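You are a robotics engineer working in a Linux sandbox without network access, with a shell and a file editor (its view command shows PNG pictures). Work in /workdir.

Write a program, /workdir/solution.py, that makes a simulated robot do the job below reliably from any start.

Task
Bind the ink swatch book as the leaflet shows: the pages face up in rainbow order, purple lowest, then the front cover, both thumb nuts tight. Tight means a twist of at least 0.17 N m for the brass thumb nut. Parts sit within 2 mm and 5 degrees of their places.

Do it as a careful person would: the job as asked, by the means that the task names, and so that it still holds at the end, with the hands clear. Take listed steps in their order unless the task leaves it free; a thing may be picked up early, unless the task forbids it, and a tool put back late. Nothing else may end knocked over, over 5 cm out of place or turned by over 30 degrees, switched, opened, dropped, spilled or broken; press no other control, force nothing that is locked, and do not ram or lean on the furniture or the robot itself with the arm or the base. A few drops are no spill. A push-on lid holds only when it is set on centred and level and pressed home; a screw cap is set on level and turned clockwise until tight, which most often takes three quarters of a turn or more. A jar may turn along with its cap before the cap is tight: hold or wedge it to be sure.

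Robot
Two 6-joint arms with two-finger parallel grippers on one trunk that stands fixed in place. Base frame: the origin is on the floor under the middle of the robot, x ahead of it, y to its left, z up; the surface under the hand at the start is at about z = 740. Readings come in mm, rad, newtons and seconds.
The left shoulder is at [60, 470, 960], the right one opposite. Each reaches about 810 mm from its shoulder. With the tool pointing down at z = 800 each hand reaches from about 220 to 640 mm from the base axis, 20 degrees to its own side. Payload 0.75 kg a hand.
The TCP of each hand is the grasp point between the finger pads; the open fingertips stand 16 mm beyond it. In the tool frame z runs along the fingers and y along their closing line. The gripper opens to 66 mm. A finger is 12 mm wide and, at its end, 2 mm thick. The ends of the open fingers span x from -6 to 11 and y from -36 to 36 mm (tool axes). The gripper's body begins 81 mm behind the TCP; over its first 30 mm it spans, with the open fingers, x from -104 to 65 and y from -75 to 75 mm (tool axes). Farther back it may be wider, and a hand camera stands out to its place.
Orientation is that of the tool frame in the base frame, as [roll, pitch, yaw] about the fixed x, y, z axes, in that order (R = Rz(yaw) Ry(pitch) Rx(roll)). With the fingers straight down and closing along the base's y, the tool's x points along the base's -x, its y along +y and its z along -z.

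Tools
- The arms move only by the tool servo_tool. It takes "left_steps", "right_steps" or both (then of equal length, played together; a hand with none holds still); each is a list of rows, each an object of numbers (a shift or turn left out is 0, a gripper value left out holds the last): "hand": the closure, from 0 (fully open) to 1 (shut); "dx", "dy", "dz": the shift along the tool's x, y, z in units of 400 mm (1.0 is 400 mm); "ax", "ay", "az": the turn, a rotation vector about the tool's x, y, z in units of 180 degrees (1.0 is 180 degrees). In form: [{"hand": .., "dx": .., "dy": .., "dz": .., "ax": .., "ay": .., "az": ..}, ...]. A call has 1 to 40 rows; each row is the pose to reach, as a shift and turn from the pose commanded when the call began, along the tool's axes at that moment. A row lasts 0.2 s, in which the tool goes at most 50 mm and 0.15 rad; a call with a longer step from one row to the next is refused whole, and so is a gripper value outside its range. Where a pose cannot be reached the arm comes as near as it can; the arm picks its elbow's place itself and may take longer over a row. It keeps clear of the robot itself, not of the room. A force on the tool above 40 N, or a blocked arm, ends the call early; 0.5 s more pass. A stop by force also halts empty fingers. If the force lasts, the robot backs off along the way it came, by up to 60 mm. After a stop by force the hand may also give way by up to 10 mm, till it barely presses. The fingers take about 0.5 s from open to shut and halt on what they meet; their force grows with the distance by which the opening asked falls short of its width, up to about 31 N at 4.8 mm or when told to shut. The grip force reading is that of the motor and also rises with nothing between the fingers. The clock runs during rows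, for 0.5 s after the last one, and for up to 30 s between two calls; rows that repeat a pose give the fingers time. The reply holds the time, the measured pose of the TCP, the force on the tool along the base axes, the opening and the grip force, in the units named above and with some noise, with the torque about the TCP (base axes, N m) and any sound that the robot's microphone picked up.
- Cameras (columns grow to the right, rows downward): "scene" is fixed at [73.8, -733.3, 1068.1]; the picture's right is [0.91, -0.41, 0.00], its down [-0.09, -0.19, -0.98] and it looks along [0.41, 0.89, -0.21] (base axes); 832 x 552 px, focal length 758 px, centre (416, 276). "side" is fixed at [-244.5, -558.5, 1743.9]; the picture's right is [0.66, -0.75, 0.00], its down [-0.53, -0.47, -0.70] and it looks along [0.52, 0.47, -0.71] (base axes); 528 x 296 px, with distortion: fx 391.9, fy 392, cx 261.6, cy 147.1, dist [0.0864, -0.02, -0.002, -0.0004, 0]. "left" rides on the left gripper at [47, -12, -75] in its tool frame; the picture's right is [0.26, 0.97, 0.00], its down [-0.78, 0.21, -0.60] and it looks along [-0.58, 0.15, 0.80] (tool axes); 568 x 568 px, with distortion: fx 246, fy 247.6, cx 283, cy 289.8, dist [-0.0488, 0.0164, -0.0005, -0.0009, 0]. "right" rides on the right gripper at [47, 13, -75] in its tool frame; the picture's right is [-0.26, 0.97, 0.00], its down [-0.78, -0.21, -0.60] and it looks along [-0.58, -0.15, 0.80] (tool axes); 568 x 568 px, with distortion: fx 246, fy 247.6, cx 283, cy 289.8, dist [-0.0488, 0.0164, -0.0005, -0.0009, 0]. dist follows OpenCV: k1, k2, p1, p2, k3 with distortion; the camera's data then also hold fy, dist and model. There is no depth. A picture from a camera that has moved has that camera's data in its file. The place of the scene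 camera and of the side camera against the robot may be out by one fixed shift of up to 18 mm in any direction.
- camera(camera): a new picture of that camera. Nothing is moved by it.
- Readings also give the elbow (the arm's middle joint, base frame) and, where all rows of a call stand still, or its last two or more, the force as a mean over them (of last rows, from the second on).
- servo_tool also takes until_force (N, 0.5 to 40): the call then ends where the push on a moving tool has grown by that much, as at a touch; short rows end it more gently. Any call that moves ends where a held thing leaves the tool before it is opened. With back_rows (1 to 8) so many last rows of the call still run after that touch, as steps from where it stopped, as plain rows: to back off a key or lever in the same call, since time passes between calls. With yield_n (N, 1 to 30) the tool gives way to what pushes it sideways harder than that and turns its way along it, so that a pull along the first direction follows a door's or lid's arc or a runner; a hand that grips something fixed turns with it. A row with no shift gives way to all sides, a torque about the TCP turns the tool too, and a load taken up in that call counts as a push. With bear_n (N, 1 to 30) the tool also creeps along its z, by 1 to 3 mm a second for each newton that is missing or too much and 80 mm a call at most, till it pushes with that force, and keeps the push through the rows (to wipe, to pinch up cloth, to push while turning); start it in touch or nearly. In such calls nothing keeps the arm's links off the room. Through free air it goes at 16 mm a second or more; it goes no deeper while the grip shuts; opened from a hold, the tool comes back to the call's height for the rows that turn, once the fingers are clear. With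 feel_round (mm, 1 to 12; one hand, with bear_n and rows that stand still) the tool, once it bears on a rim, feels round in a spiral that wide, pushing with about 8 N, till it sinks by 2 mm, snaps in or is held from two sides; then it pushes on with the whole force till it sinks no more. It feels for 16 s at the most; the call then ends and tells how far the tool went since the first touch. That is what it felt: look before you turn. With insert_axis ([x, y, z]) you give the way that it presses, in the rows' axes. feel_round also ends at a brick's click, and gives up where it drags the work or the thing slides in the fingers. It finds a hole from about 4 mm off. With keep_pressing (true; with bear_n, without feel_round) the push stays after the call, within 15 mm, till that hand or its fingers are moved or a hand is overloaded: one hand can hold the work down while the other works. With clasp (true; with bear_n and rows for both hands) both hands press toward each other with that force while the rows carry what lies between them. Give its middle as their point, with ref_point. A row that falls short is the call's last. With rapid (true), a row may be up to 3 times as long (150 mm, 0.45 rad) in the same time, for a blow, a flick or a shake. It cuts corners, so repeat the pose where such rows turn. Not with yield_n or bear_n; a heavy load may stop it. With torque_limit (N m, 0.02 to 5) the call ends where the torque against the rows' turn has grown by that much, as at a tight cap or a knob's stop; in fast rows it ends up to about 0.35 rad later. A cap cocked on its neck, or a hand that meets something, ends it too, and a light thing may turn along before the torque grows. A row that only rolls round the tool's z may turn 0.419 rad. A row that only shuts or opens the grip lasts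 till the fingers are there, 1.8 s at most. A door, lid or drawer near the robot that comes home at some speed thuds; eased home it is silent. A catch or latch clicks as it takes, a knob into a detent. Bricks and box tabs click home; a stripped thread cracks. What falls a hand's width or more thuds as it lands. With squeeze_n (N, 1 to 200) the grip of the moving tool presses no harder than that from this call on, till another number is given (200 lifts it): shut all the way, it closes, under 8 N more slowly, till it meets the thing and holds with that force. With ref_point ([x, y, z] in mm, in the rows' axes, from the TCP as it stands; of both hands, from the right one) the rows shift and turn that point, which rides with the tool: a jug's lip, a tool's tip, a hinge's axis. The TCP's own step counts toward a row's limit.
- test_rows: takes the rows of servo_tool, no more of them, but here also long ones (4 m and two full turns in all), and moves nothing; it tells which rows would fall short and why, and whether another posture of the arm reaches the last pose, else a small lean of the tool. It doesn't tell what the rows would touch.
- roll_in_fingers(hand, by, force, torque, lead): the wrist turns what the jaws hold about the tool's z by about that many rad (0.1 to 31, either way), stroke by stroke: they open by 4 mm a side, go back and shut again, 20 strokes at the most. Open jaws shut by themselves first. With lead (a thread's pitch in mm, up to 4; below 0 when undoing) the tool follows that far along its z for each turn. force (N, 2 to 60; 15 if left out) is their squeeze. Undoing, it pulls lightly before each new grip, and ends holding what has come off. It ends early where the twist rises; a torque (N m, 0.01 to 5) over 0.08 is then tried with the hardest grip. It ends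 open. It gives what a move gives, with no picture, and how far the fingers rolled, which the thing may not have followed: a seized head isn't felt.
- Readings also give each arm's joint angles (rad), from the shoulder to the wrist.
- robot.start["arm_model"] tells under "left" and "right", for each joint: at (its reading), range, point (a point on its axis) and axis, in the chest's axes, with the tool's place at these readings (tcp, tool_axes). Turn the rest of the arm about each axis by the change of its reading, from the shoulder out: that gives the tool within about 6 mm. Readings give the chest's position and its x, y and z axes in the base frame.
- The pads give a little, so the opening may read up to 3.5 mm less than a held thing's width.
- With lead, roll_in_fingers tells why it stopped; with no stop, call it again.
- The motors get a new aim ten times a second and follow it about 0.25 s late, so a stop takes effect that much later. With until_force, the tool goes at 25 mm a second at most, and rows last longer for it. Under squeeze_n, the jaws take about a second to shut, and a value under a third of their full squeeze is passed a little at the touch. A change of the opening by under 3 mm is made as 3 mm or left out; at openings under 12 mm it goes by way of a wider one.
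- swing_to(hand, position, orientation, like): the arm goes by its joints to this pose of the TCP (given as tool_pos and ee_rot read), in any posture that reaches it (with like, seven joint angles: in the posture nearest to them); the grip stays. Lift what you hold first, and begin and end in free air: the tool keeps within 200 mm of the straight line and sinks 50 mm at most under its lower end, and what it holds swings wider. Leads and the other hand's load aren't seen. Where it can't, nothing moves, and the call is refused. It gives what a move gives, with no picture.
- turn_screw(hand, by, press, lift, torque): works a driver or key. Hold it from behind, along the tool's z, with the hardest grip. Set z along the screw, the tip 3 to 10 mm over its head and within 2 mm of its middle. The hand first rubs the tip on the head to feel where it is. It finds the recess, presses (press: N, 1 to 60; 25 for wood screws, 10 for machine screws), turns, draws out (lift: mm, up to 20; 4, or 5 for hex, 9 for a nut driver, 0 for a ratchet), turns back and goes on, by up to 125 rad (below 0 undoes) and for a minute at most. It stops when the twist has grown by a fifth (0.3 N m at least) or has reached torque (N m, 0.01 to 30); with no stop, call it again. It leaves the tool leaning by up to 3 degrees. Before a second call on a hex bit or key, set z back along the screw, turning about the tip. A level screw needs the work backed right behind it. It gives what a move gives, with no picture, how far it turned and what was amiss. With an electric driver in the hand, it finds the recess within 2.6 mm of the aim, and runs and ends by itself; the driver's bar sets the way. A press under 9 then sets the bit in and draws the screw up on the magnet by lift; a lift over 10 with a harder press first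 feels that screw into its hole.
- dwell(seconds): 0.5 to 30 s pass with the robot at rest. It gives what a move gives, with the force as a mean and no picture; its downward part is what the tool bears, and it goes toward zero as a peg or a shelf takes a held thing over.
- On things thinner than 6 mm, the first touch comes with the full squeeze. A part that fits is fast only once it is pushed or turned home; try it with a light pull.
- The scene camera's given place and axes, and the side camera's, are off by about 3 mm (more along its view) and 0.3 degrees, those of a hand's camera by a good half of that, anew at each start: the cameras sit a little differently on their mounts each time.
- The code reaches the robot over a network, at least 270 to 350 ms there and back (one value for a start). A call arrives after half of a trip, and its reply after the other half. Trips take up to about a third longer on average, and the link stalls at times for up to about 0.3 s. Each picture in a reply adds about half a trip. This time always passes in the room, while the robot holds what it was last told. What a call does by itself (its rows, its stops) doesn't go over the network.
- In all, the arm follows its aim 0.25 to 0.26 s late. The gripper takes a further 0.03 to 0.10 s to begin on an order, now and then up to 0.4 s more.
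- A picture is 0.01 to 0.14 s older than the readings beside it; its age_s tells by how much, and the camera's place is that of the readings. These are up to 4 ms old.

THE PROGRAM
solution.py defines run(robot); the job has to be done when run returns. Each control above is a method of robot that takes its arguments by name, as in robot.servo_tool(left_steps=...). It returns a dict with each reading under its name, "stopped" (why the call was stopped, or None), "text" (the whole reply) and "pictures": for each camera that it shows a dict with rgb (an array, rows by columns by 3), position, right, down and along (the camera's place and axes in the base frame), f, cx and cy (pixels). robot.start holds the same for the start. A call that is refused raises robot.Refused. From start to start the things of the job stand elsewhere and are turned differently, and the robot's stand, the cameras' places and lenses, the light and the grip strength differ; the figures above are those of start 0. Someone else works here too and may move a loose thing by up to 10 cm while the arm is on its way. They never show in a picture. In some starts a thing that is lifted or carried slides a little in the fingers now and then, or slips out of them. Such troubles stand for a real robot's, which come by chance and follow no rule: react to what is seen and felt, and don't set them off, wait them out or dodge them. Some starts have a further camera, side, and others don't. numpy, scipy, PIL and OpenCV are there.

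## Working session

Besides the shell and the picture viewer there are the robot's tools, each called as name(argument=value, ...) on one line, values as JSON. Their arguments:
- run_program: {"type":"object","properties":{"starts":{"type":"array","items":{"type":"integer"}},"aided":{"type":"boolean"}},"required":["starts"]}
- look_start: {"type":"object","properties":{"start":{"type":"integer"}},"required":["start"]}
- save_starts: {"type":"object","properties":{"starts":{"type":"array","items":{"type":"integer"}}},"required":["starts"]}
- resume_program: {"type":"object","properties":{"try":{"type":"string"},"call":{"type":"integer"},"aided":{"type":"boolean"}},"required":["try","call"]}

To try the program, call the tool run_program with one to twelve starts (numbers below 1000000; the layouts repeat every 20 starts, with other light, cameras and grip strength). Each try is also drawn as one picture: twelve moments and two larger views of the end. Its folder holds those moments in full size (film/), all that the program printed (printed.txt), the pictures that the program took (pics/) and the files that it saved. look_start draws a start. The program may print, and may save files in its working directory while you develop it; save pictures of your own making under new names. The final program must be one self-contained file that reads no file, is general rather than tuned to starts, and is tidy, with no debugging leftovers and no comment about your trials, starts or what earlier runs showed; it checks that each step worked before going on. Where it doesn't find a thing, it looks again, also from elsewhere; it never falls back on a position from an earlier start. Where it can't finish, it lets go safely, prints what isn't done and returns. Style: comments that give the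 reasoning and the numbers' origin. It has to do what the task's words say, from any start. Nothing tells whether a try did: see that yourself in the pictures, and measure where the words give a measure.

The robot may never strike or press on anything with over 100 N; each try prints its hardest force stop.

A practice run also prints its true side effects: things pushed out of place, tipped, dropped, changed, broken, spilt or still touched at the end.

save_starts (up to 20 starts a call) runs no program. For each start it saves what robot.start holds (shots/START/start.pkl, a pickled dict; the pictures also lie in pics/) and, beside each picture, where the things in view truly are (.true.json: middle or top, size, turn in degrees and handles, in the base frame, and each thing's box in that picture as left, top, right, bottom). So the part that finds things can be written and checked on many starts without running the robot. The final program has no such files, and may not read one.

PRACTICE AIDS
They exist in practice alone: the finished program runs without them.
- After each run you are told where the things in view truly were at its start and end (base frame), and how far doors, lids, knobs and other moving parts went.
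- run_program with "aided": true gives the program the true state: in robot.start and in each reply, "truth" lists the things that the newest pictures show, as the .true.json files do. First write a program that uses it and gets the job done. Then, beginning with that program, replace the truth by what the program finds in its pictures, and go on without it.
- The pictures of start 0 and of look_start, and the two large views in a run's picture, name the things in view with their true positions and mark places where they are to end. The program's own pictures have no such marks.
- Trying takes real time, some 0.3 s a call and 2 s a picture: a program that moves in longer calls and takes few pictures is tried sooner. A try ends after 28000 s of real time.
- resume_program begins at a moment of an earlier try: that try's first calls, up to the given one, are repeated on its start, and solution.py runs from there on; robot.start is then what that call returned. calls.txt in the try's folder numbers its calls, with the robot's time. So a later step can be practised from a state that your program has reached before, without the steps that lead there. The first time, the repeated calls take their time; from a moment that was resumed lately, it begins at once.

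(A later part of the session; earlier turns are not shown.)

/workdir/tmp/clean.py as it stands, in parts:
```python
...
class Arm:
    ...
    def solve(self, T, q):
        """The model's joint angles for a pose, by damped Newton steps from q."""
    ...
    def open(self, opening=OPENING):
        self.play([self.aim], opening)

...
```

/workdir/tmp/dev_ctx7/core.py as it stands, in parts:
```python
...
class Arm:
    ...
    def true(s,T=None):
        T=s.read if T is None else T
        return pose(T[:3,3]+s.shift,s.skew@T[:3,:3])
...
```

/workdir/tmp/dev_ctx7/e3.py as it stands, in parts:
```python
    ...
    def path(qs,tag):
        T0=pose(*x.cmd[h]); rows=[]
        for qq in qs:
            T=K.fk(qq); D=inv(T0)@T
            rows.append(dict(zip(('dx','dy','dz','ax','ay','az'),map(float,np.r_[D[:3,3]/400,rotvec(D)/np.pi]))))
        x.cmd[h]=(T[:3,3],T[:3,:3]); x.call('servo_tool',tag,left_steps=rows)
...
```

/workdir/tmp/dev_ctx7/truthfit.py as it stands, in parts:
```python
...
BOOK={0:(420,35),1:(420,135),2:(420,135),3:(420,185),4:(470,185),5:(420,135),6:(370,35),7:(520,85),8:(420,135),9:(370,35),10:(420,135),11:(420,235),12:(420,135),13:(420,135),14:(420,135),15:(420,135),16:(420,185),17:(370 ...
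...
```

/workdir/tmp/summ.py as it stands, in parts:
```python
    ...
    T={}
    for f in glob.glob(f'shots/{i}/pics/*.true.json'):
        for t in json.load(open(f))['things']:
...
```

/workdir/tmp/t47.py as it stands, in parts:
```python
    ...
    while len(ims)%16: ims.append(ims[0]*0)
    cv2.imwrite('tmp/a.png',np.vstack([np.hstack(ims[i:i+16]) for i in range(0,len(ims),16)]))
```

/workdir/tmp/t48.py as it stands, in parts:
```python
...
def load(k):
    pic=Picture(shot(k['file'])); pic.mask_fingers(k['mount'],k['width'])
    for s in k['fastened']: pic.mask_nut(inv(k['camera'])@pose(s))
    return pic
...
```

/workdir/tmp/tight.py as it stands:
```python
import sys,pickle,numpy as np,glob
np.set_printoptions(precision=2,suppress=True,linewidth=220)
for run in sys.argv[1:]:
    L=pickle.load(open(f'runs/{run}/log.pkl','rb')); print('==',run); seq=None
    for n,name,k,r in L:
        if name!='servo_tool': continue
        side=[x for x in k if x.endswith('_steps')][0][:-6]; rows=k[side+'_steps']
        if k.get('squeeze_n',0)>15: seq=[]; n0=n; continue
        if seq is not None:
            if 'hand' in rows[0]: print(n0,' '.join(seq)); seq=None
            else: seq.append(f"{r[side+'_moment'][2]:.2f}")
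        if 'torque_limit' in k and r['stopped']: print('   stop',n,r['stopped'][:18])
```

```bash
cd /workdir; grep -v -e "stroke" -e "picture" -e "saw" runs/033_start203/dbg.txt | awk '/FASTEN/{n=0} {n++; if(n<26) print}' | cut -c1-210 | head -120; python3 tmp/tight.py 033_start203
```

```text
[   0.0] CHECKPOINT 0
[   0.0] FASTEN [14. 40.  0.] [435.26 221.68 801.8 ]
[ 532.5]   approach left [437.59 220.13 849.8 ] x 1 miss [-0.06  0.03  0.49 -0.15 -0.02 -0.18] lag [-2.2  10.61  7.62 -2.43 -2.75  6.54] #275 F [-0.1, 0.2, 1.7] M [0.05, 0.06, 0.01] w 66.1 g 0.1
[ 533.8]   nut_on False
[ 538.2]   nuts ['[369.25 185.84 766.83] yaw 0.0 tilt [-0.5 -0.6]']
[ 549.8]   open went [-0.47  0.36 -1.42 -0.01 -0.12  0.03] #282 F [1.3, -1.6, 1.2] M [0.07, 0.1, 0.04] w 43.8 g 0.0
[ 552.2]   approach left [370.9  185.46 797.07] x 1 miss [ 1.01  0.18  0.65 -0.01 -0.14  0.12] lag [-1.77 10.89  8.12 -1.55 -2.88  5.6 ] #283 F [0.2, -0.2, 2.0] M [0.07, 0.07, 0.04] w 43.8 g 0.1
[ 556.6]   approach left [370.08 184.92 778.7 ] x 1 miss [-0.11  0.19  0.27 -0.2   0.21  0.12] lag [-1.01 11.22  7.95 -4.   -3.01  7.54] #286 F [0.3, -1.6, 0.5] M [0.08, 0.09, 0.06] w 43.8 g 0.0
[ 558.0]   lower 5.3 went [ 0.24  0.29 -5.49  0.03 -0.04 -0.07] #287 F [-0.7, -0.2, 0.3] M [0.05, 0.08, 0.05] w 43.8 g 0.0
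[ 559.5]   shut went [-0.09  0.21 -0.3   0.   -0.    0.  ] #288 F [-0.2, -1.1, 1.5] M [0.08, 0.09, 0.0] w 23.1 g 29.8
[ 562.9]   held [367.35 185.55 814.43] yaw 167.9 tilt [-0.05 -0.21] slip [ 0.55  0.12  0.89 -0.16  0.9  -0.  ]
[ 569.8]   approach left [322.44 209.89 793.25] x 1 miss [ 0.23  0.67 -0.53  0.14 -0.1  -0.03] lag [-0.96 10.95  7.62 -2.47 -2.55  6.59] #293 F [0.2, -0.6, 1.7] M [0.04, 0.07, 0.01] w 23.1 g 29.8
[ 572.2]   approach left [322.44 209.89 778.25] x 1 miss [-0.71  0.22 -0.37 -0.02 -0.01  0.19] lag [-1.3  11.1   6.71 -2.26 -1.69  5.06] #294 F [-0.1, -1.8, 1.2] M [0.08, 0.03, 0.01] w 23.1 g 30.2
[ 573.7]   lower 4.6 went [ 0.    0.38 -4.62  0.16  0.01  0.04] #295 F [0.3, -0.7, 1.0] M [0.02, 0.06, 0.01] w 23.1 g 29.7
[ 575.4]   open went [-0.12  0.23 -0.32  0.08 -0.08 -0.1 ] #296 F [-0.6, 0.1, 1.4] M [0.06, 0.05, -0.01] w 65.8 g 0.1
[ 575.4] CHECKPOINT 296
[ 575.4] FASTEN [14. 40.  0.] [435.12 221.56 801.92]
[ 581.1]   approach left [437.46 220.01 849.92] x 1 miss [ 0.27 -0.16 -0.05 -0.29  0.06 -0.05] lag [-0.66 11.14  6.58 -3.89 -1.    6.75] #298 F [0.8, 0.3, 1.5] M [0.02, 0.06, 0.0] w 65.8 g 0.1
[ 582.5]   nut_on False
[ 586.8]   nuts ['[333.45 141.19 766.04] yaw 0.0 tilt [-0.56 -0.34]', '[320.72 211.87 767.08] yaw 179.9 tilt [ -4.14 -14.56]']
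[ 595.7]   open went [-0.39 -0.19 -0.6   0.01 -0.    0.01] #305 F [1.3, -0.5, 1.4] M [0.07, 0.06, 0.04] w 43.8 g 0.1
[ 598.2]   approach left [322.71 209.89 797.08] x 1 miss [ 0.15  0.32 -0.2   0.05 -0.07 -0.14] lag [-0.64 11.12  6.33 -3.22 -0.63  7.  ] #306 F [0.0, 0.3, 1.1] M [0.1, 0.07, 0.04] w 43.8 g 0.0
[ 606.4]   approach left [322.5  209.94 777.73] x 2 miss [-0.8   0.39  1.59  0.06  0.08  0.02] lag [-1.26 13.82  7.52 -1.08 -3.37  6.99] #310 F [0.6, -0.4, 0.8] M [0.06, 0.07, 0.01] w 43.8 g 0.1
[ 608.1]   lower 6.6 went [ 0.19  0.5  -7.91  0.18  0.08  0.17] #311 F [-0.8, 0.4, 1.6] M [0.1, 0.09, -0.01] w 43.8 g 0.1
[ 609.5]   shut went [ 0.03  0.12 -0.4  -0.04 -0.05 -0.11] #312 F [0.3, -0.6, 8.0] M [0.03, 0.09, 0.02] w 23.1 g 29.8
[ 612.9]   held [322.15 212.11 813.85] yaw 135.5 tilt [ 0.15 -0.41] slip [-0.83 -0.03  1.45 -0.14  0.43  0.  ]
[ 619.2]   approach left [437.26 220.4  833.53] x 1 miss [-1.03 -0.89 -1.23 -0.07  0.37  0.21] lag [-1.7  11.89  8.46 -3.85 -4.78  6.13] #317 F [0.8, -0.6, 1.6] M [0.05, 0.07, 0.03] w 23.1 g 30.3
[ 620.6]   held [434.14 220.89 828.  ] yaw 146.6 tilt [0.09 0.51] slip [ 0.31  0.1   0.6  -0.05 -0.15 -0.  ]
[ 636.0]   approach left [437.59 220.31 822.48] x 4 miss [ 0.05 -0.32  0.12  0.03  0.06  0.05] lag [-2.14 10.27  7.63 -4.49 -4.32  7.18] #323 F [0.4, -0.1, 0.5] M [0.06, 0.08, 0.0] w 23.1 g 30.4
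[ 639.1]   lower 9.6 went [ 0.64 -0.05 -8.22  0.05 -0.25 -0.19] #325 F [-1.3, 2.3, 11.0] M [0.04, 0.16, -0.15] w 22.8 g 29.9
[ 640.4]   held [436.27 221.31 809.95] yaw 146.3 tilt [-0.03  0.05] slip [ 0.15 -0.1  -0.4   0.22 -0.15  0.  ]
[ 642.5]   open went [-0.02 -0.05 -2.78 -0.09 -0.06  0.21] #328 F [0.4, -0.9, 1.7] M [0.05, 0.09, -0.01] w 43.8 g 0.2
[ 642.5] CHECKPOINT 328
[ 642.5] FASTEN [14. 40.  0.] [435.64 221.51 802.06]
[ 649.1]   approach left [437.97 219.96 850.06] x 1 miss [-0.35  0.02  0.44 -0.28  0.05  0.02] lag [-1.67 11.11  6.69 -6.03 -3.61  8.29] #330 F [0.2, -0.3, 0.4] M [0.07, 0.05, -0.02] w 43.8 g 0.2
[ 650.4]   nut_on (array([ 0.27, -0.06,  7.23]), 'in tool', array([-0.75,  0.41, 33.81]))
[ 652.0]   open went [-0.32 -0.12 -0.1   0.06  0.1  -0.01] #333 F [0.7, 0.1, 1.2] M [0.06, 0.04, 0.03] w 43.8 g 0.0
[ 655.9]   approach left [438.3  222.39 811.06] x 1 miss [ 0.02 -0.38  0.17  0.2  -0.06  0.24] lag [-2.33 10.83  7.41 -4.75 -4.4   5.62] #334 F [0.4, -0.4, 2.2] M [0.07, 0.09, 0.03] w 43.8 g 0.0
[ 657.3]   nut_on (array([-0.26, -0.65,  7.88]), 'in tool', array([ 0.25, -0.43, -6.12]))
[ 660.0]   shut went [-0.27 -0.11 -0.98 -0.03  0.1   0.  ] #337 F [-0.4, -0.7, 3.5] M [0.06, 0.03, 0.01] w 23.8 g 11.2
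[ 669.4]   open went [-0.22  0.29 -0.22  0.1   0.06 -0.17] #339 F [1.0, -0.6, 0.8] M [0.0, -0.01, 0.03] w 43.8 g 0.0
[ 675.7]   approach left [438.37 222.59 811.06] x 1 miss [ 0.71 -0.38  0.02 -0.   -0.03 -0.02] lag [-2.32 10.27  8.46 -4.65 -4.75  5.68] #340 F [-0.1, -0.1, 0.7] M [0.07, 0.1, 0.02] w 43.8 g 0.0
[ 677.0]   nut_on (array([-0.33, -0.01,  7.3 ]), 'in tool', array([ 0.9 ,  0.27, -5.59]))
[ 679.9]   shut went [-0.27  0.2  -1.19 -0.01  0.06  0.12] #343 F [-0.7, -0.6, 3.9] M [0.03, 0.05, 0.01] w 24.1 g 10.7
[ 689.2]   open went [-0.29  0.29 -0.29 -0.02  0.07 -0.51] #345 F [0.7, -0.5, 0.0] M [0.02, 0.03, 0.02] w 43.8 g 0.0
[ 702.9]   approach left [438.4  222.39 811.06] x 3 miss [-0.59 -0.79  1.76 -0.22 -0.1  -0.  ] lag [-1.65 12.87  3.05 -5.95  0.13  2.76] #348 F [-0.4, -0.5, 1.6] M [0.03, 0.09, 0.03] w 43.8 g 0.1
[ 704.2]   nut_on (array([-0.41, -0.14,  6.72]), 'in tool', array([-0.53,  0.32, -3.39]))
[ 707.0]   shut went [-0.17  0.4  -1.1  -0.01  0.05  0.01] #351 F [-0.4, -0.5, 2.6] M [0.02, 0.02, 0.02] w 24.1 g 10.9
[ 716.4]   open went [ 0.12  0.44 -0.09  0.3  -0.15 -0.35] #353 F [0.1, 0.1, 1.3] M [-0.03, -0.01, 0.0] w 43.8 g 0.1
[ 722.7]   approach left [438.42 222.43 811.06] x 1 miss [ 0.76 -0.22 -0.19  0.05 -0.02 -0.12] lag [-1.61 12.13  4.2  -5.62 -0.32  3.23] #354 F [0.5, -0.5, 1.2] M [0.02, 0.04, -0.01] w 43.8 g 0.0
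[ 724.0]   nut_on (array([-0.12, -0.36,  6.49]), 'in tool', array([ 0.76, -0.15, -5.01]))
[ 727.0]   shut went [-0.68  0.19 -0.89 -0.03  0.1  -0.05] #357 F [0.0, -0.4, 2.7] M [0.06, 0.08, 0.0] w 24.1 g 10.7
[ 736.3]   open went [-0.13  0.1  -0.13  0.11  0.01 -0.12] #359 F [1.2, 0.6, 1.4] M [-0.07, -0.02, 0.02] w 43.8 g 0.1
[ 742.6]   approach left [438.33 222.5  811.06] x 1 miss [-0.33 -0.42 -0.06 -0.06  0.11 -0.24] lag [-1.71 11.96  4.43 -6.35 -0.7   4.8 ] #360 F [0.4, -1.0, 1.2] M [0.03, 0.07, 0.03] w 43.8 g 0.1
[ 744.0]   nut_on (array([-0.18, -0.23,  6.11]), 'in tool', array([-0.37, -0.25, -4.56]))
[ 746.9]   shut went [-0.44 -0.21 -0.83  0.17  0.07  0.06] #363 F [0.2, -1.8, 3.3] M [-0.02, 0.09, 0.01] w 24.1 g 10.9
[ 756.2]   open went [-0.1   0.01 -0.2  -0.01 -0.03 -0.45] #365 F [0.0, 0.2, 1.2] M [0.03, 0.05, 0.03] w 43.8 g 0.2
[ 762.5]   approach left [438.35 222.46 811.06] x 1 miss [ 0.59 -0.57  0.8   0.1   0.01 -0.01] lag [-1.98 11.58  6.12 -5.88 -2.35  4.34] #366 F [1.0, -0.5, 0.3] M [0.03, 0.09, 0.0] w 43.8 g 0.0
[1166.1] FASTEN [ 14. -40.   0.] [435.79 141.51 802.06]
[1171.1]   approach left [437.89 139.66 850.06] x 1 miss [ 0.94  1.84 -0.08  0.51  0.13 -0.25] lag [-0.4  12.25  5.12  1.11 -7.86 -8.54] #505 F [-0.2, -0.8, 0.8] M [0.05, 0.07, 0.01] w 44.4 g 0.1
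[1172.5]   nut_on False
[1176.7]   nuts ['[333.15 141.61 766.78] yaw 0.0 tilt [-0.65 -0.38]']
[1176.7] plan_nut left False 6.000000000000009
[1190.3]   open went [-0.11  0.09 -0.71  0.1   0.05 -0.06] #512 F [-0.8, -0.2, 1.9] M [0.08, 0.09, -0.02] w 44.4 g 0.0
[1192.8]   approach left [334.   140.14 797.01] x 1 miss [ 1.85 -0.67  1.29 -0.3  -0.35 -0.18] lag [ 0.97 13.81  5.92  1.91 -4.56 -5.39] #513 F [-0.1, -0.9, 0.9] M [0.05, 0.1, -0.02] w 44.4 g 0.0
[1200.8]   approach left [333.74 140.04 777.99] x 2 miss [ 0.14  0.99 -0.93  0.1  -0.11  0.26] lag [ -1.42  13.82  -4.64   8.76  -5.11 -14.46] #517 F [-1.8, 2.2, 1.1] M [0.04, 0.09, -0.02] w 44.4 g 0.1
[1202.3]   lower 4.1 went [ 0.41 -0.16 -4.61  0.07  0.01  0.09] #518 F [-2.0, 2.0, 1.9] M [0.06, 0.06, 0.03] w 44.4 g 0.2
[1203.7]   shut went [ 0.21 -0.82 -0.03 -0.32  0.07 -0.07] #519 F [-0.7, 2.5, 1.0] M [0.1, 0.06, 0.01] w 23.1 g 30.3
[1207.1]   held [336.44 139.45 815.31] yaw 121.1 tilt [-0.77 -0.93] slip [ 0.35  0.03  0.84 -0.42  0.58  0.  ]
[1213.3]   approach left [321.48 210.14 793.67] x 1 miss [ 3.13 -3.5   1.88 -0.58 -0.56  0.02] lag [ -2.08  13.83   3.52   8.57   0.92 -15.38] #524 F [0.1, -0.5, 1.6] M [0.05, 0.07, 0.04] w 22.8 g 30.7
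[1215.9]   approach left [321.48 210.14 778.67] x 1 miss [-0.45 -0.44  0.46 -0.09  0.24  0.21] lag [ -1.98  14.01   4.     6.46  -0.28 -14.69] #525 F [0.0, -0.5, 0.2] M [0.07, 0.07, 0.04] w 22.8 g 30.2
[1217.3]   lower 5.5 went [-0.03  0.7  -5.51  0.09  0.    0.16] #526 F [0.2, 0.1, 0.6] M [0.04, 0.09, 0.01] w 22.8 g 29.8
[1218.6]   open went [ 0.01  0.11 -0.3   0.   -0.    0.  ] #527 F [-0.3, 0.6, 0.8] M [0.11, 0.1, 0.04] w 65.8 g 0.1
[1218.6] CHECKPOINT 527
[1218.6] FASTEN [ 14. -40.   0.] [434.41 141.65 802.25]
[1224.5]   approach left [436.51 139.8  850.25] x 1 miss [-0.29 -0.47 -0.93 -0.23  0.59 -0.  ] lag [ -1.13  12.49   5.74   3.27  -2.07 -12.6 ] #529 F [0.9, -0.8, 0.9] M [0.06, 0.08, 0.01] w 65.8 g 0.0
[1225.8]   nut_on False
[1230.2]   nuts ['[319.98 212.06 767.2 ] yaw 179.4 tilt [ -4.48 -15.23]']
[1230.2] plan_nut left True 0.0
[1240.2]   open went [-0.72  0.47 -1.32  0.2   0.2  -0.06] #536 F [-1.0, 0.6, 0.8] M [-0.07, -0.07, -0.04] w 43.8 g 0.1
[1242.7]   approach left [321.97 210.08 797.2 ] x 1 miss [-0.33 -0.63  0.54  0.04 -0.18 -0.1 ] lag [ -2.13  12.97   5.64   4.47  -1.95 -13.92] #537 F [0.0, -2.2, 1.6] M [0.03, 0.1, 0.0] w 43.8 g 0.1
[1254.4]   approach left [321.86 209.74 778.04] x 3 miss [ 1.16 -0.58  0.75  0.08  0.01  0.05] lag [ -2.8   11.69   7.52   5.48  -5.74 -17.3 ] #542 F [0.0, -0.2, 1.6] M [0.05, 0.03, 0.03] w 43.8 g 0.0
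[1255.9]   lower 5.7 went [-0.74  0.79 -5.61  0.05 -0.04  0.17] #543 F [0.9, -0.2, 1.3] M [0.07, 0.09, 0.03] w 43.8 g 0.0
[1257.8]   shut went [-0.05  0.34 -0.6  -0.07 -0.1  -0.1 ] #544 F [0.6, 0.1, 9.3] M [0.05, 0.08, 0.03] w 22.8 g 29.8
[1261.2]   held [320.98 211.83 814.31] yaw 135.3 tilt [-0.27 -0.16] slip [ 0.47 -0.03  0.19  0.11  0.27 -0.  ]
[1267.8]   approach left [437.24 139.44 835.21] x 1 miss [-0.66  1.54 -0.89 -0.34  0.19 -0.42] lag [-0.58 14.17  1.14  1.53 -1.05 -9.3 ] #549 F [0.7, -0.7, 2.1] M [0.03, 0.11, 0.03] w 22.4 g 28.2
[1269.2]   held [434.06 143.47 827.77] yaw 138.3 tilt [-0.13  0.4 ] slip [ 0.18 -0.01  0.15  0.01 -0.24 -0.  ]
[1273.6]   approach left [437.42 139.29 824.69] x 1 miss [-0.02 -0.35 -0.67  0.23  0.08 -0.01] lag [-0.99 12.92  2.74  2.21 -2.54 -9.94] #552 F [-0.4, 0.7, 0.2] M [0.07, 0.1, 0.0] w 22.4 g 28.3
[1275.2]   lower 8.8 went [ 0.79  0.25 -7.96 -0.2  -0.13  0.1 ] #553 F [0.0, -0.3, 5.9] M [0.01, 0.11, 0.01] w 22.4 g 28.3
[1276.6]   held [435.59 141.48 810.34] yaw 138.8 tilt [ 0.11 -0.11] slip [ 0.    0.04  0.02 -0.08 -0.01 -0.  ]
[1278.6]   open went [-0.31  0.07 -1.61  0.15  0.18  0.05] #556 F [0.4, -1.1, 1.8] M [0.03, 0.05, -0.01] w 44.4 g 0.1
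[1278.6] CHECKPOINT 556
[1278.6] FASTEN [ 14. -40.   0.] [434.89 141.62 802.55]
[1285.2]   approach left [436.99 139.77 850.55] x 1 miss [-0.48 -0.18 -0.75  0.13  0.28  0.12] lag [ -1.07  11.8    3.97   1.71  -4.22 -10.49] #558 F [-0.2, -0.2, 1.0] M [0.09, 0.04, 0.05] w 44.4 g 0.0
[1286.5]   nut_on (array([ 0.69, -0.31,  7.11]), 'in tool', array([-1.41,  0.65, 32.75]))
[1288.1]   open went [-0.1  0.1 -0.3  0.  -0.   0. ] #561 F [0.7, 0.1, 0.8] M [0.05, 0.05, -0.01] w 44.4 g 0.1
[1292.0]   approach left [437.64 142.14 811.55] x 1 miss [ 0.58  0.08  0.1  -0.04  0.24  0.19] lag [ -0.41  10.98   5.63   0.59  -5.88 -10.28] #562 F [0.2, -0.2, 1.3] M [0.09, 0.07, -0.01] w 44.4 g 0.0
[1293.3]   nut_on (array([ 0.35, -0.66,  7.04]), 'in tool', array([ 0.25, -0.8 , -5.35]))
[1296.2]   shut went [ 0.46 -0.38 -0.56 -0.21 -0.11  0.01] #565 F [0.3, -0.8, 3.7] M [-0.01, 0.02, -0.03] w 23.4 g 11.4
[1305.5]   open went [-0.48  0.69 -0.8   0.    0.04 -0.1 ] #567 F [-0.2, -1.2, 0.7] M [-0.01, -0.01, 0.0] w 43.8 g 0.0
[1311.9]   approach left [437.53 142.34 811.55] x 1 miss [-0.13 -0.26  0.87 -0.09 -0.06  0.2 ] lag [ -0.52  11.68   5.3    0.43  -5.72 -11.37] #568 F [-0.1, -0.2, 1.0] M [0.05, 0.1, 0.01] w 43.8 g 0.0
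[1313.2]   nut_on (array([-0.23, -0.4 ,  6.69]), 'in tool', array([-0.01, -0.43, -4.12]))
[1316.2]   shut went [-0.08  0.08 -0.78 -0.02  0.11 -0.  ] #571 F [0.1, -0.5, 3.4] M [0.06, 0.04, 0.03] w 24.1 g 11.6
[1325.7]   open went [-0.42  0.38 -0.52  0.11  0.1  -0.11] #573 F [0.6, -1.2, 1.1] M [-0.04, 0.0, 0.03] w 43.8 g 0.1
[1332.0]   approach left [437.71 142.26 811.55] x 1 miss [ 0.1  -0.18 -0.25  0.02 -0.05  0.03] lag [ -0.66  11.44   5.46   0.7   -5.54 -11.79] #574 F [0.2, -0.8, 2.0] M [0.02, 0.02, 0.0] w 43.8 g 0.1
[1333.4]   nut_on (array([-0.66, -0.06,  6.39]), 'in tool', array([ 0.69, -0.18, -5.15]))
[1336.2]   shut went [ 0.11  0.   -0.4   0.   -0.    0.  ] #577 F [0.6, -0.9, 3.3] M [0.02, 0.05, 0.04] w 24.1 g 10.5
[1345.4]   open went [ 0.01  0.18 -0.19 -0.02  0.07 -0.51] #579 F [-0.8, -0.4, 0.2] M [-0.07, -0.01, 0.0] w 43.8 g 0.0
[1351.8]   approach left [437.84 142.16 811.55] x 1 miss [ 0.78 -0.08  0.58 -0.09 -0.06  0.19] lag [ -0.33  11.48   6.05   0.52  -5.6  -12.35] #580 F [1.1, -0.8, 1.9] M [0.07, 0.07, 0.03] w 43.8 g 0.0
[1353.1]   nut_on (array([-0.51,  0.15,  6.52]), 'in tool', array([ 1.38,  0.29, -4.35]))
[1355.9]   shut went [ 0.09  0.27 -0.6   0.09  0.13 -0.01] #583 F [-0.2, 0.0, 4.0] M [-0.01, 0.04, 0.02] w 24.1 g 10.2
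[1365.2]   open went [ 0.01  0.2  -0.2  -0.   -0.01 -0.11] #585 F [-1.0, -0.1, 0.1] M [-0.01, -0.01, -0.02] w 43.8 g 0.0
[1378.9]   approach left [437.79 142.09 811.55] x 3 miss [ 0.31  0.2  -0.26  0.03 -0.1   0.04] lag [ -0.18  11.37   5.39   1.16  -3.84 -14.39] #588 F [0.8, -0.6, 1.1] M [0.06, 0.1, 0.04] w 43.8 g 0.0
[1380.3]   nut_on (array([-0.63, -0.01,  6.19]), 'in tool', array([ 0.8 , -0.55, -5.1 ]))
[1383.2]   shut went [ 0.03 -0.39 -0.48 -0.11 -0.02  0.06] #591 F [0.1, -1.8, 3.1] M [0.09, 0.08, -0.01] w 24.1 g 11.0
[1392.5]   open went [-0.22  0.1  -0.22  0.11  0.04 -0.29] #593 F [-2.4, 1.7, 1.2] M [-0.06, -0.07, 0.0] w 43.8 g 0.0
[1398.8]   approach left [437.83 142.14 811.55] x 1 miss [ 0.21 -0.55  0.09 -0.15 -0.09 -0.03] lag [ -0.22  11.46   5.32   0.82  -3.01 -14.12] #594 F [-0.3, 0.0, 1.0] M [0.04, 0.11, 0.05] w 43.8 g 0.0
== 033_start203
288 -0.02 0.00 0.01 0.01 0.01
312 0.00 0.00 0.03 0.04 -0.01 0.01 0.00 -0.05 -0.15
   stop 476 stopped in row 7 (
482 0.12 0.09 0.06 0.02 -0.03 0.14 0.18 0.22 0.18 0.18 0.19 0.25 0.24 0.29 0.29 0.35 0.39
519 -0.01 0.01 0.04 0.04 0.01
544 -0.01 0.03 0.03 0.00 0.01
   stop 714 stopped in row 8 (
720 0.13 0.14 0.09 0.04 0.01 0.00 0.14 0.17 0.22 0.20 0.21 0.27 0.29 0.28 0.31 0.36
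```

View /workdir/runs/033_start203/film.png

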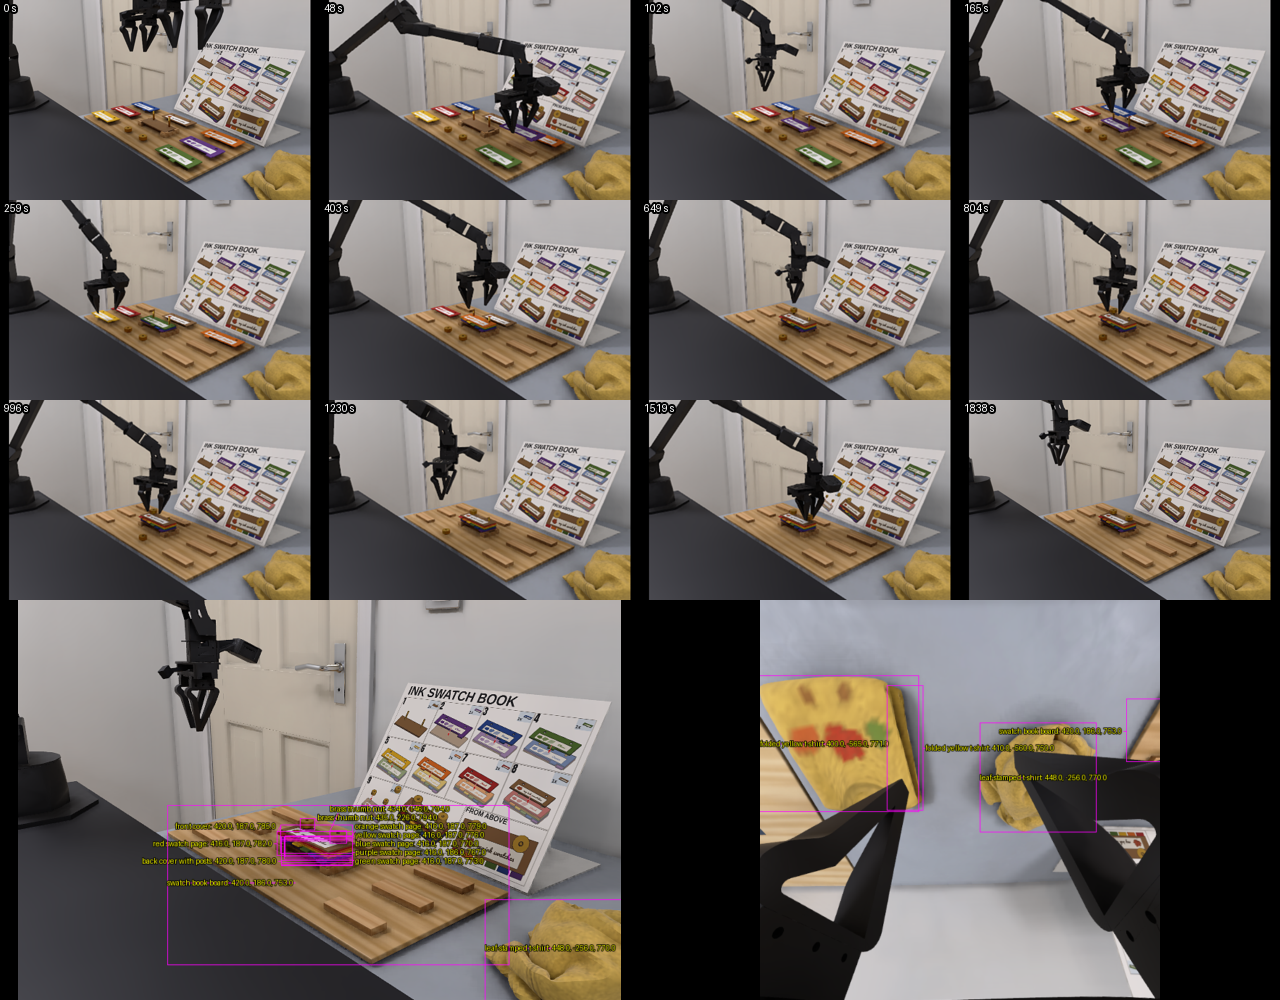

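```bash
cd /workdir; python3 - <<'EOF'
import cv2,glob,json,numpy as np
best=[]
for f in glob.glob('shots/*/pics/*scene.png'):
    t=json.load(open(f.replace('.png','.true.json')))
    for th in (t if isinstance(t,list) else t.get('things',t.get('truth',[]))):
        if 'leaflet' in th.get('name',''):
            b=th['box']; im=cv2.imread(f)
            if b[0]>2 and b[2]<im.shape[1]-2 and b[1]>2 and b[3]<im.shape[0]-2: best.append(((b[2]-b[0])*(b[3]-b[1]),f,b))
best.sort(reverse=True); print(best[:4])
_,f,b=best[0]; im=cv2.imread(f)[int(b[1]):int(b[3]),int(b[0]):int(b[2])]
cv2.imwrite('tmp/a.png',cv2.resize(im,None,fx=3.2,fy=3.2,interpolation=cv2.INTER_LANCZOS4))
EOF
```

```text
[(104400, 'shots/111/pics/000_scene.png', [415, 131, 775, 421]), (103740, 'shots/31/pics/000_scene.png', [426, 157, 790, 442]), (102141, 'shots/113/pics/000_scene.png', [392, 68, 743, 359]), (96720, 'shots/15/pics/000_scene.png', [420, 116, 730, 428])]
```

View /workdir/tmp/a.png

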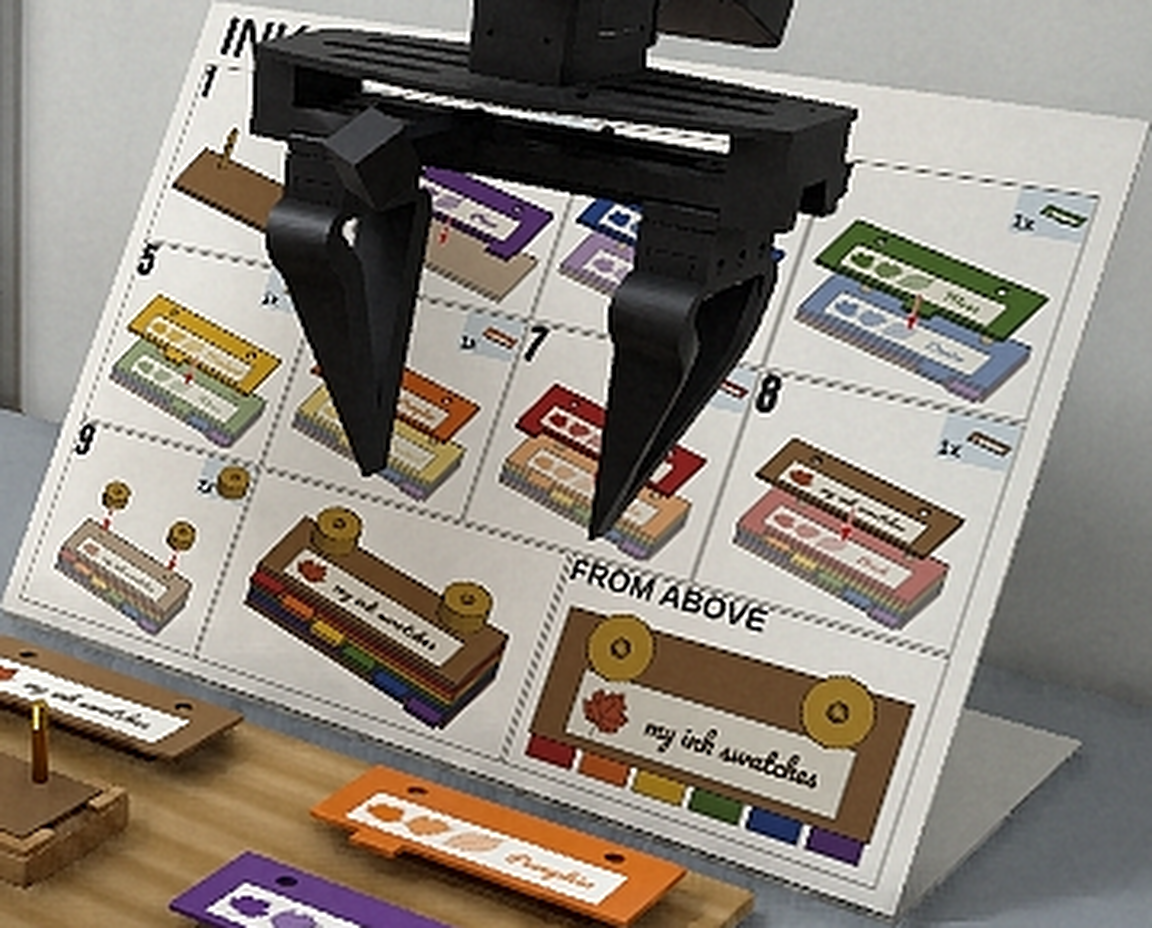

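```bash
cd /workdir; ls runs/032_start205/film runs/032_start205/pics | head -24; cat runs/032_start205/pics/000_scene.json | head -c 700; grep -h -e "^.*BIND" -e FASTEN runs/032_start205/dbg.txt | sed 's/.*\(\[ *[0-9.]*\] [A-Z]* [a-z]*\).*book/\1/' | cut -c1-120
```

```text
runs/032_start205/film:
00_0s.png
01_48s.png
02_97s.png
03_153s.png
04_241s.png
05_379s.png
06_617s.png
07_776s.png
08_974s.png
09_1202s.png
10_1492s.png
11_1784s.png

runs/032_start205/pics:
000_left.json
000_left.png
000_right.json
000_right.png
000_scene.json
000_scene.png
000_side.json
000_side.png
005_left.json
{"position": [57.7, 809.5, 1248.2], "right": [-0.8847, -0.4662, 0.0], "down": [-0.2142, 0.4065, -0.8882], "along": [0.4141, -0.7857, -0.4595], "f": 714.2, "cx": 416.0, "cy": 276.0, "age_s": 0.079}[   7.4] BIND purple [416.91 136.01 767.29] yaw -0.1 tilt [0. 0.]
[  82.6] BIND purple [420.81 133.82 767.61] yaw -0.6 tilt [0. 0.]
[  82.6] BIND blue [420.78 133.86 767.38] yaw -0.6 tilt [0. 0.]
[ 164.1] BIND blue [419.52 134.25 766.9 ] yaw 0.1 tilt [0. 0.]
[ 164.1] BIND green [419.52 134.25 766.91] yaw 0.1 tilt [0. 0.]
[ 213.0] BIND green [419.79 134.51 767.61] yaw 0.1 tilt [0. 0.]
[ 213.0] BIND yellow [419.79 134.51 767.62] yaw 0.1 tilt [0. 0.]
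[ 271.8] BIND yellow [419.7  134.61 766.08] yaw 0.2 tilt [0. 0.]
[ 271.8] BIND orange [419.7  134.61 766.08] yaw 0.2 tilt [0. 0.]
[ 317.2] BIND orange [419.79 135.04 767.16] yaw 0.2 tilt [0. 0.]
[ 385.7] BIND orange [418.83 134.35 766.26] yaw 0.1 tilt [0. 0.]
[ 385.7] BIND red [418.83 134.36 766.27] yaw 0.1 tilt [0. 0.]
[ 443.2] BIND red [418.58 134.33 766.27] yaw 0.1 tilt [0. 0.]
[ 443.2] BIND cover [418.58 134.32 766.25] yaw 0.1 tilt [0. 0.]
[ 497.3] BIND cover [418.95 134.19 766.56] yaw 0.1 tilt [0. 0.]
[ 497.3] FASTEN [14. 40.  0.] [432.87 174.21 800.57]
[ 563.2] FASTEN [14. 40.  0.] [431.94 174.42 800.65]
[1133.2] FASTEN [ 14. -40.   0.] [431.89  94.42 800.65]
[1195.8] FASTEN [ 14. -40.   0.] [431.09  94.96 800.78]
```

```bash
cd /workdir; cat > tmp/t53.py <<'EOF'
import sys,glob,json,cv2,numpy as np
sys.path.insert(0,'dev')
from truthfit import BOOK
np.set_printoptions(precision=1,suppress=True,linewidth=220)
for run in sys.argv[1:]:
    s=int(run.split('start')[1]); bx,by=BOOK[s%20]
    c=json.load(open(f'runs/{run}/pics/000_scene.json')); R=np.array([c['right'],c['down'],c['along']]); p=np.array(c['position'])
    def top(f):
        im=cv2.imread(f,0).astype(np.float32); sc=im.shape[1]/832
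        X,Y=np.meshgrid(np.arange(-160,160,.5)+bx,np.arange(-290,290,.5)+by)
        P=(np.stack([X,Y,X*0+750],-1)-p)@R.T
        return cv2.remap(im,np.float32((P[...,0]/P[...,2]*c['f']+c['cx']+.5)*sc-.5),np.float32((P[...,1]/P[...,2]*c['f']+c['cy']+.5)*sc-.5),cv2.INTER_CUBIC)
    fs=sorted(glob.glob(f'runs/{run}/film/*.png')); ims=[top(f) for f in fs]
    cv2.imwrite('tmp/a.png',np.hstack([ims[0],ims[5],ims[-1]]))
    hp=[cv2.GaussianBlur(i,(0,0),1.5)-cv2.GaussianBlur(i,(0,0),8) for i in ims]
    X,Y=np.meshgrid(np.arange(-160,160,.5),np.arange(-290,290,.5))
    mask=(abs(X)<150)&(abs(Y)<280)
    out=[]
    for f,h in zip(fs,hp):
        ref=hp[-1]; gy,gx=np.gradient(ref); d=np.zeros(3)
        m=mask&((abs(X)>120)|(abs(Y)>255)|((abs(Y)>85)&(abs(Y)<105)))&(abs(X)<146)&(abs(Y)<276)
        for _ in range(25):
            w=cv2.remap(h,np.float32((X+160+d[0]-d[2]*Y)*2),np.float32((Y+290+d[1]+d[2]*X)*2),cv2.INTER_LINEAR)
            r=(w-ref)[m]; J=np.c_[2*gx[m],2*gy[m],2*(-Y*gx+X*gy)[m]]; W=1/(1+(r/2.5)**2)**2
            d-=np.linalg.solve(J.T@(J*W[:,None]),J.T@(W*r))
        out.append((f.split('_')[-1][:-4],d*[1,1,57.3]))
    print(run,' '.join(f'{t}:{d-out[0][1]}' for t,d in out))
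EOF
python3 tmp/t53.py 032_start202 032_start208 032_start210 032_start215 032_start207 032_start205
```

```text
032_start202 0s:[0. 0. 0.] 50s:[-0.  -0.  -0.1] 100s:[-0.  -0.  -0.1] 167s:[ 0.1  0.  -0.1] 268s:[ 0.1  0.  -0.1] 411s:[ 0.1 -0.  -0. ] 635s:[ 0.2 -0.  -0. ] 795s:[ 0.1 -0.  -0. ] 993s:[ 0.  -0.1 -0. ] 1231s:[ 0.1 -0.1 -0. ] 1517s:[-0.1 -0.1 -0. ] 1795s:[-0.4 -0.2  0. ]
032_start208 0s:[0. 0. 0.] 47s:[-0.2  0.1  0.1] 101s:[-0.1  0.1  0. ] 164s:[-0.   0.2  0. ] 265s:[0.  0.2 0. ] 405s:[0.1 0.4 0.1] 657s:[0.  0.3 0.1] 816s:[0.  0.3 0.1] 1022s:[-0.   0.2  0. ] 1262s:[-0.   0.1  0.1] 1558s:[-0.2  0.2  0.1] 1829s:[-0.2  0.   0. ]
032_start210 0s:[0. 0. 0.] 50s:[ 0.2 -0.4 -0.1] 101s:[ 0.2  0.  -0.1] 166s:[ 0.1  0.1 -0. ] 264s:[0.1 0.1 0. ] 411s:[-0.   0.2  0.1] 664s:[-0.1  0.7  0.1] 829s:[-0.1  0.7  0.1] 1032s:[-0.1  0.7  0.1] 1280s:[-0.4  0.   0.1] 1583s:[-0.5  0.2  0.1] 1856s:[-0.4 -0.1  0. ]
032_start215 0s:[0. 0. 0.] 50s:[ 0.3 -0.   0. ] 98s:[ 0.2 -0.   0. ] 160s:[ 0.2 -0.   0. ] 251s:[ 0.3 -0.1  0. ] 391s:[ 0.4 -0.1 -0. ] 638s:[ 0.5 -0.1 -0. ] 795s:[ 0.5 -0.1 -0.1] 985s:[ 0.5 -0.1 -0.1] 1218s:[ 0.4 -0.1 -0. ] 1507s:[-0.1  0.  -0. ] 1764s:[-0.3  0.1 -0. ]
032_start207 0s:[0. 0. 0.] 49s:[-0.8 -0.3  0.2] 110s:[-0.9 -0.3  0. ] 208s:[-1.  -0.3 -0. ] 328s:[-0.2 -0.1 -0. ] 512s:[ 0.2  0.1 -0. ] 742s:[ 0.3  0.1 -0. ] 914s:[-2.  -0.8  0.4] 1143s:[-2.1 -0.8  0.4] 1485s:[-2.1 -0.9  0.4] 1836s:[-2.2 -0.9  0.4] 2213s:[-2.3 -0.9  0.4]
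032_start205 0s:[0. 0. 0.] 48s:[ 0.1  0.1 -0. ] 97s:[ 0.1  0.1 -0. ] 153s:[ 0.3  0.1 -0. ] 241s:[0.4 0.1 0. ] 379s:[0.3 0.1 0. ] 617s:[0.4 0.2 0.1] 776s:[0.4 0.2 0.1] 974s:[0.3 0.1 0. ] 1202s:[ 0.2 -0.   0.1] 1492s:[-0.3 -0.2  0. ] 1784s:[-0.6 -0.3  0.1][ WARN:0@0.558] global loadsave.cpp:1063 imwrite_ Unsupported depth image for selected encoder is fallbacked to CV_8U.
```

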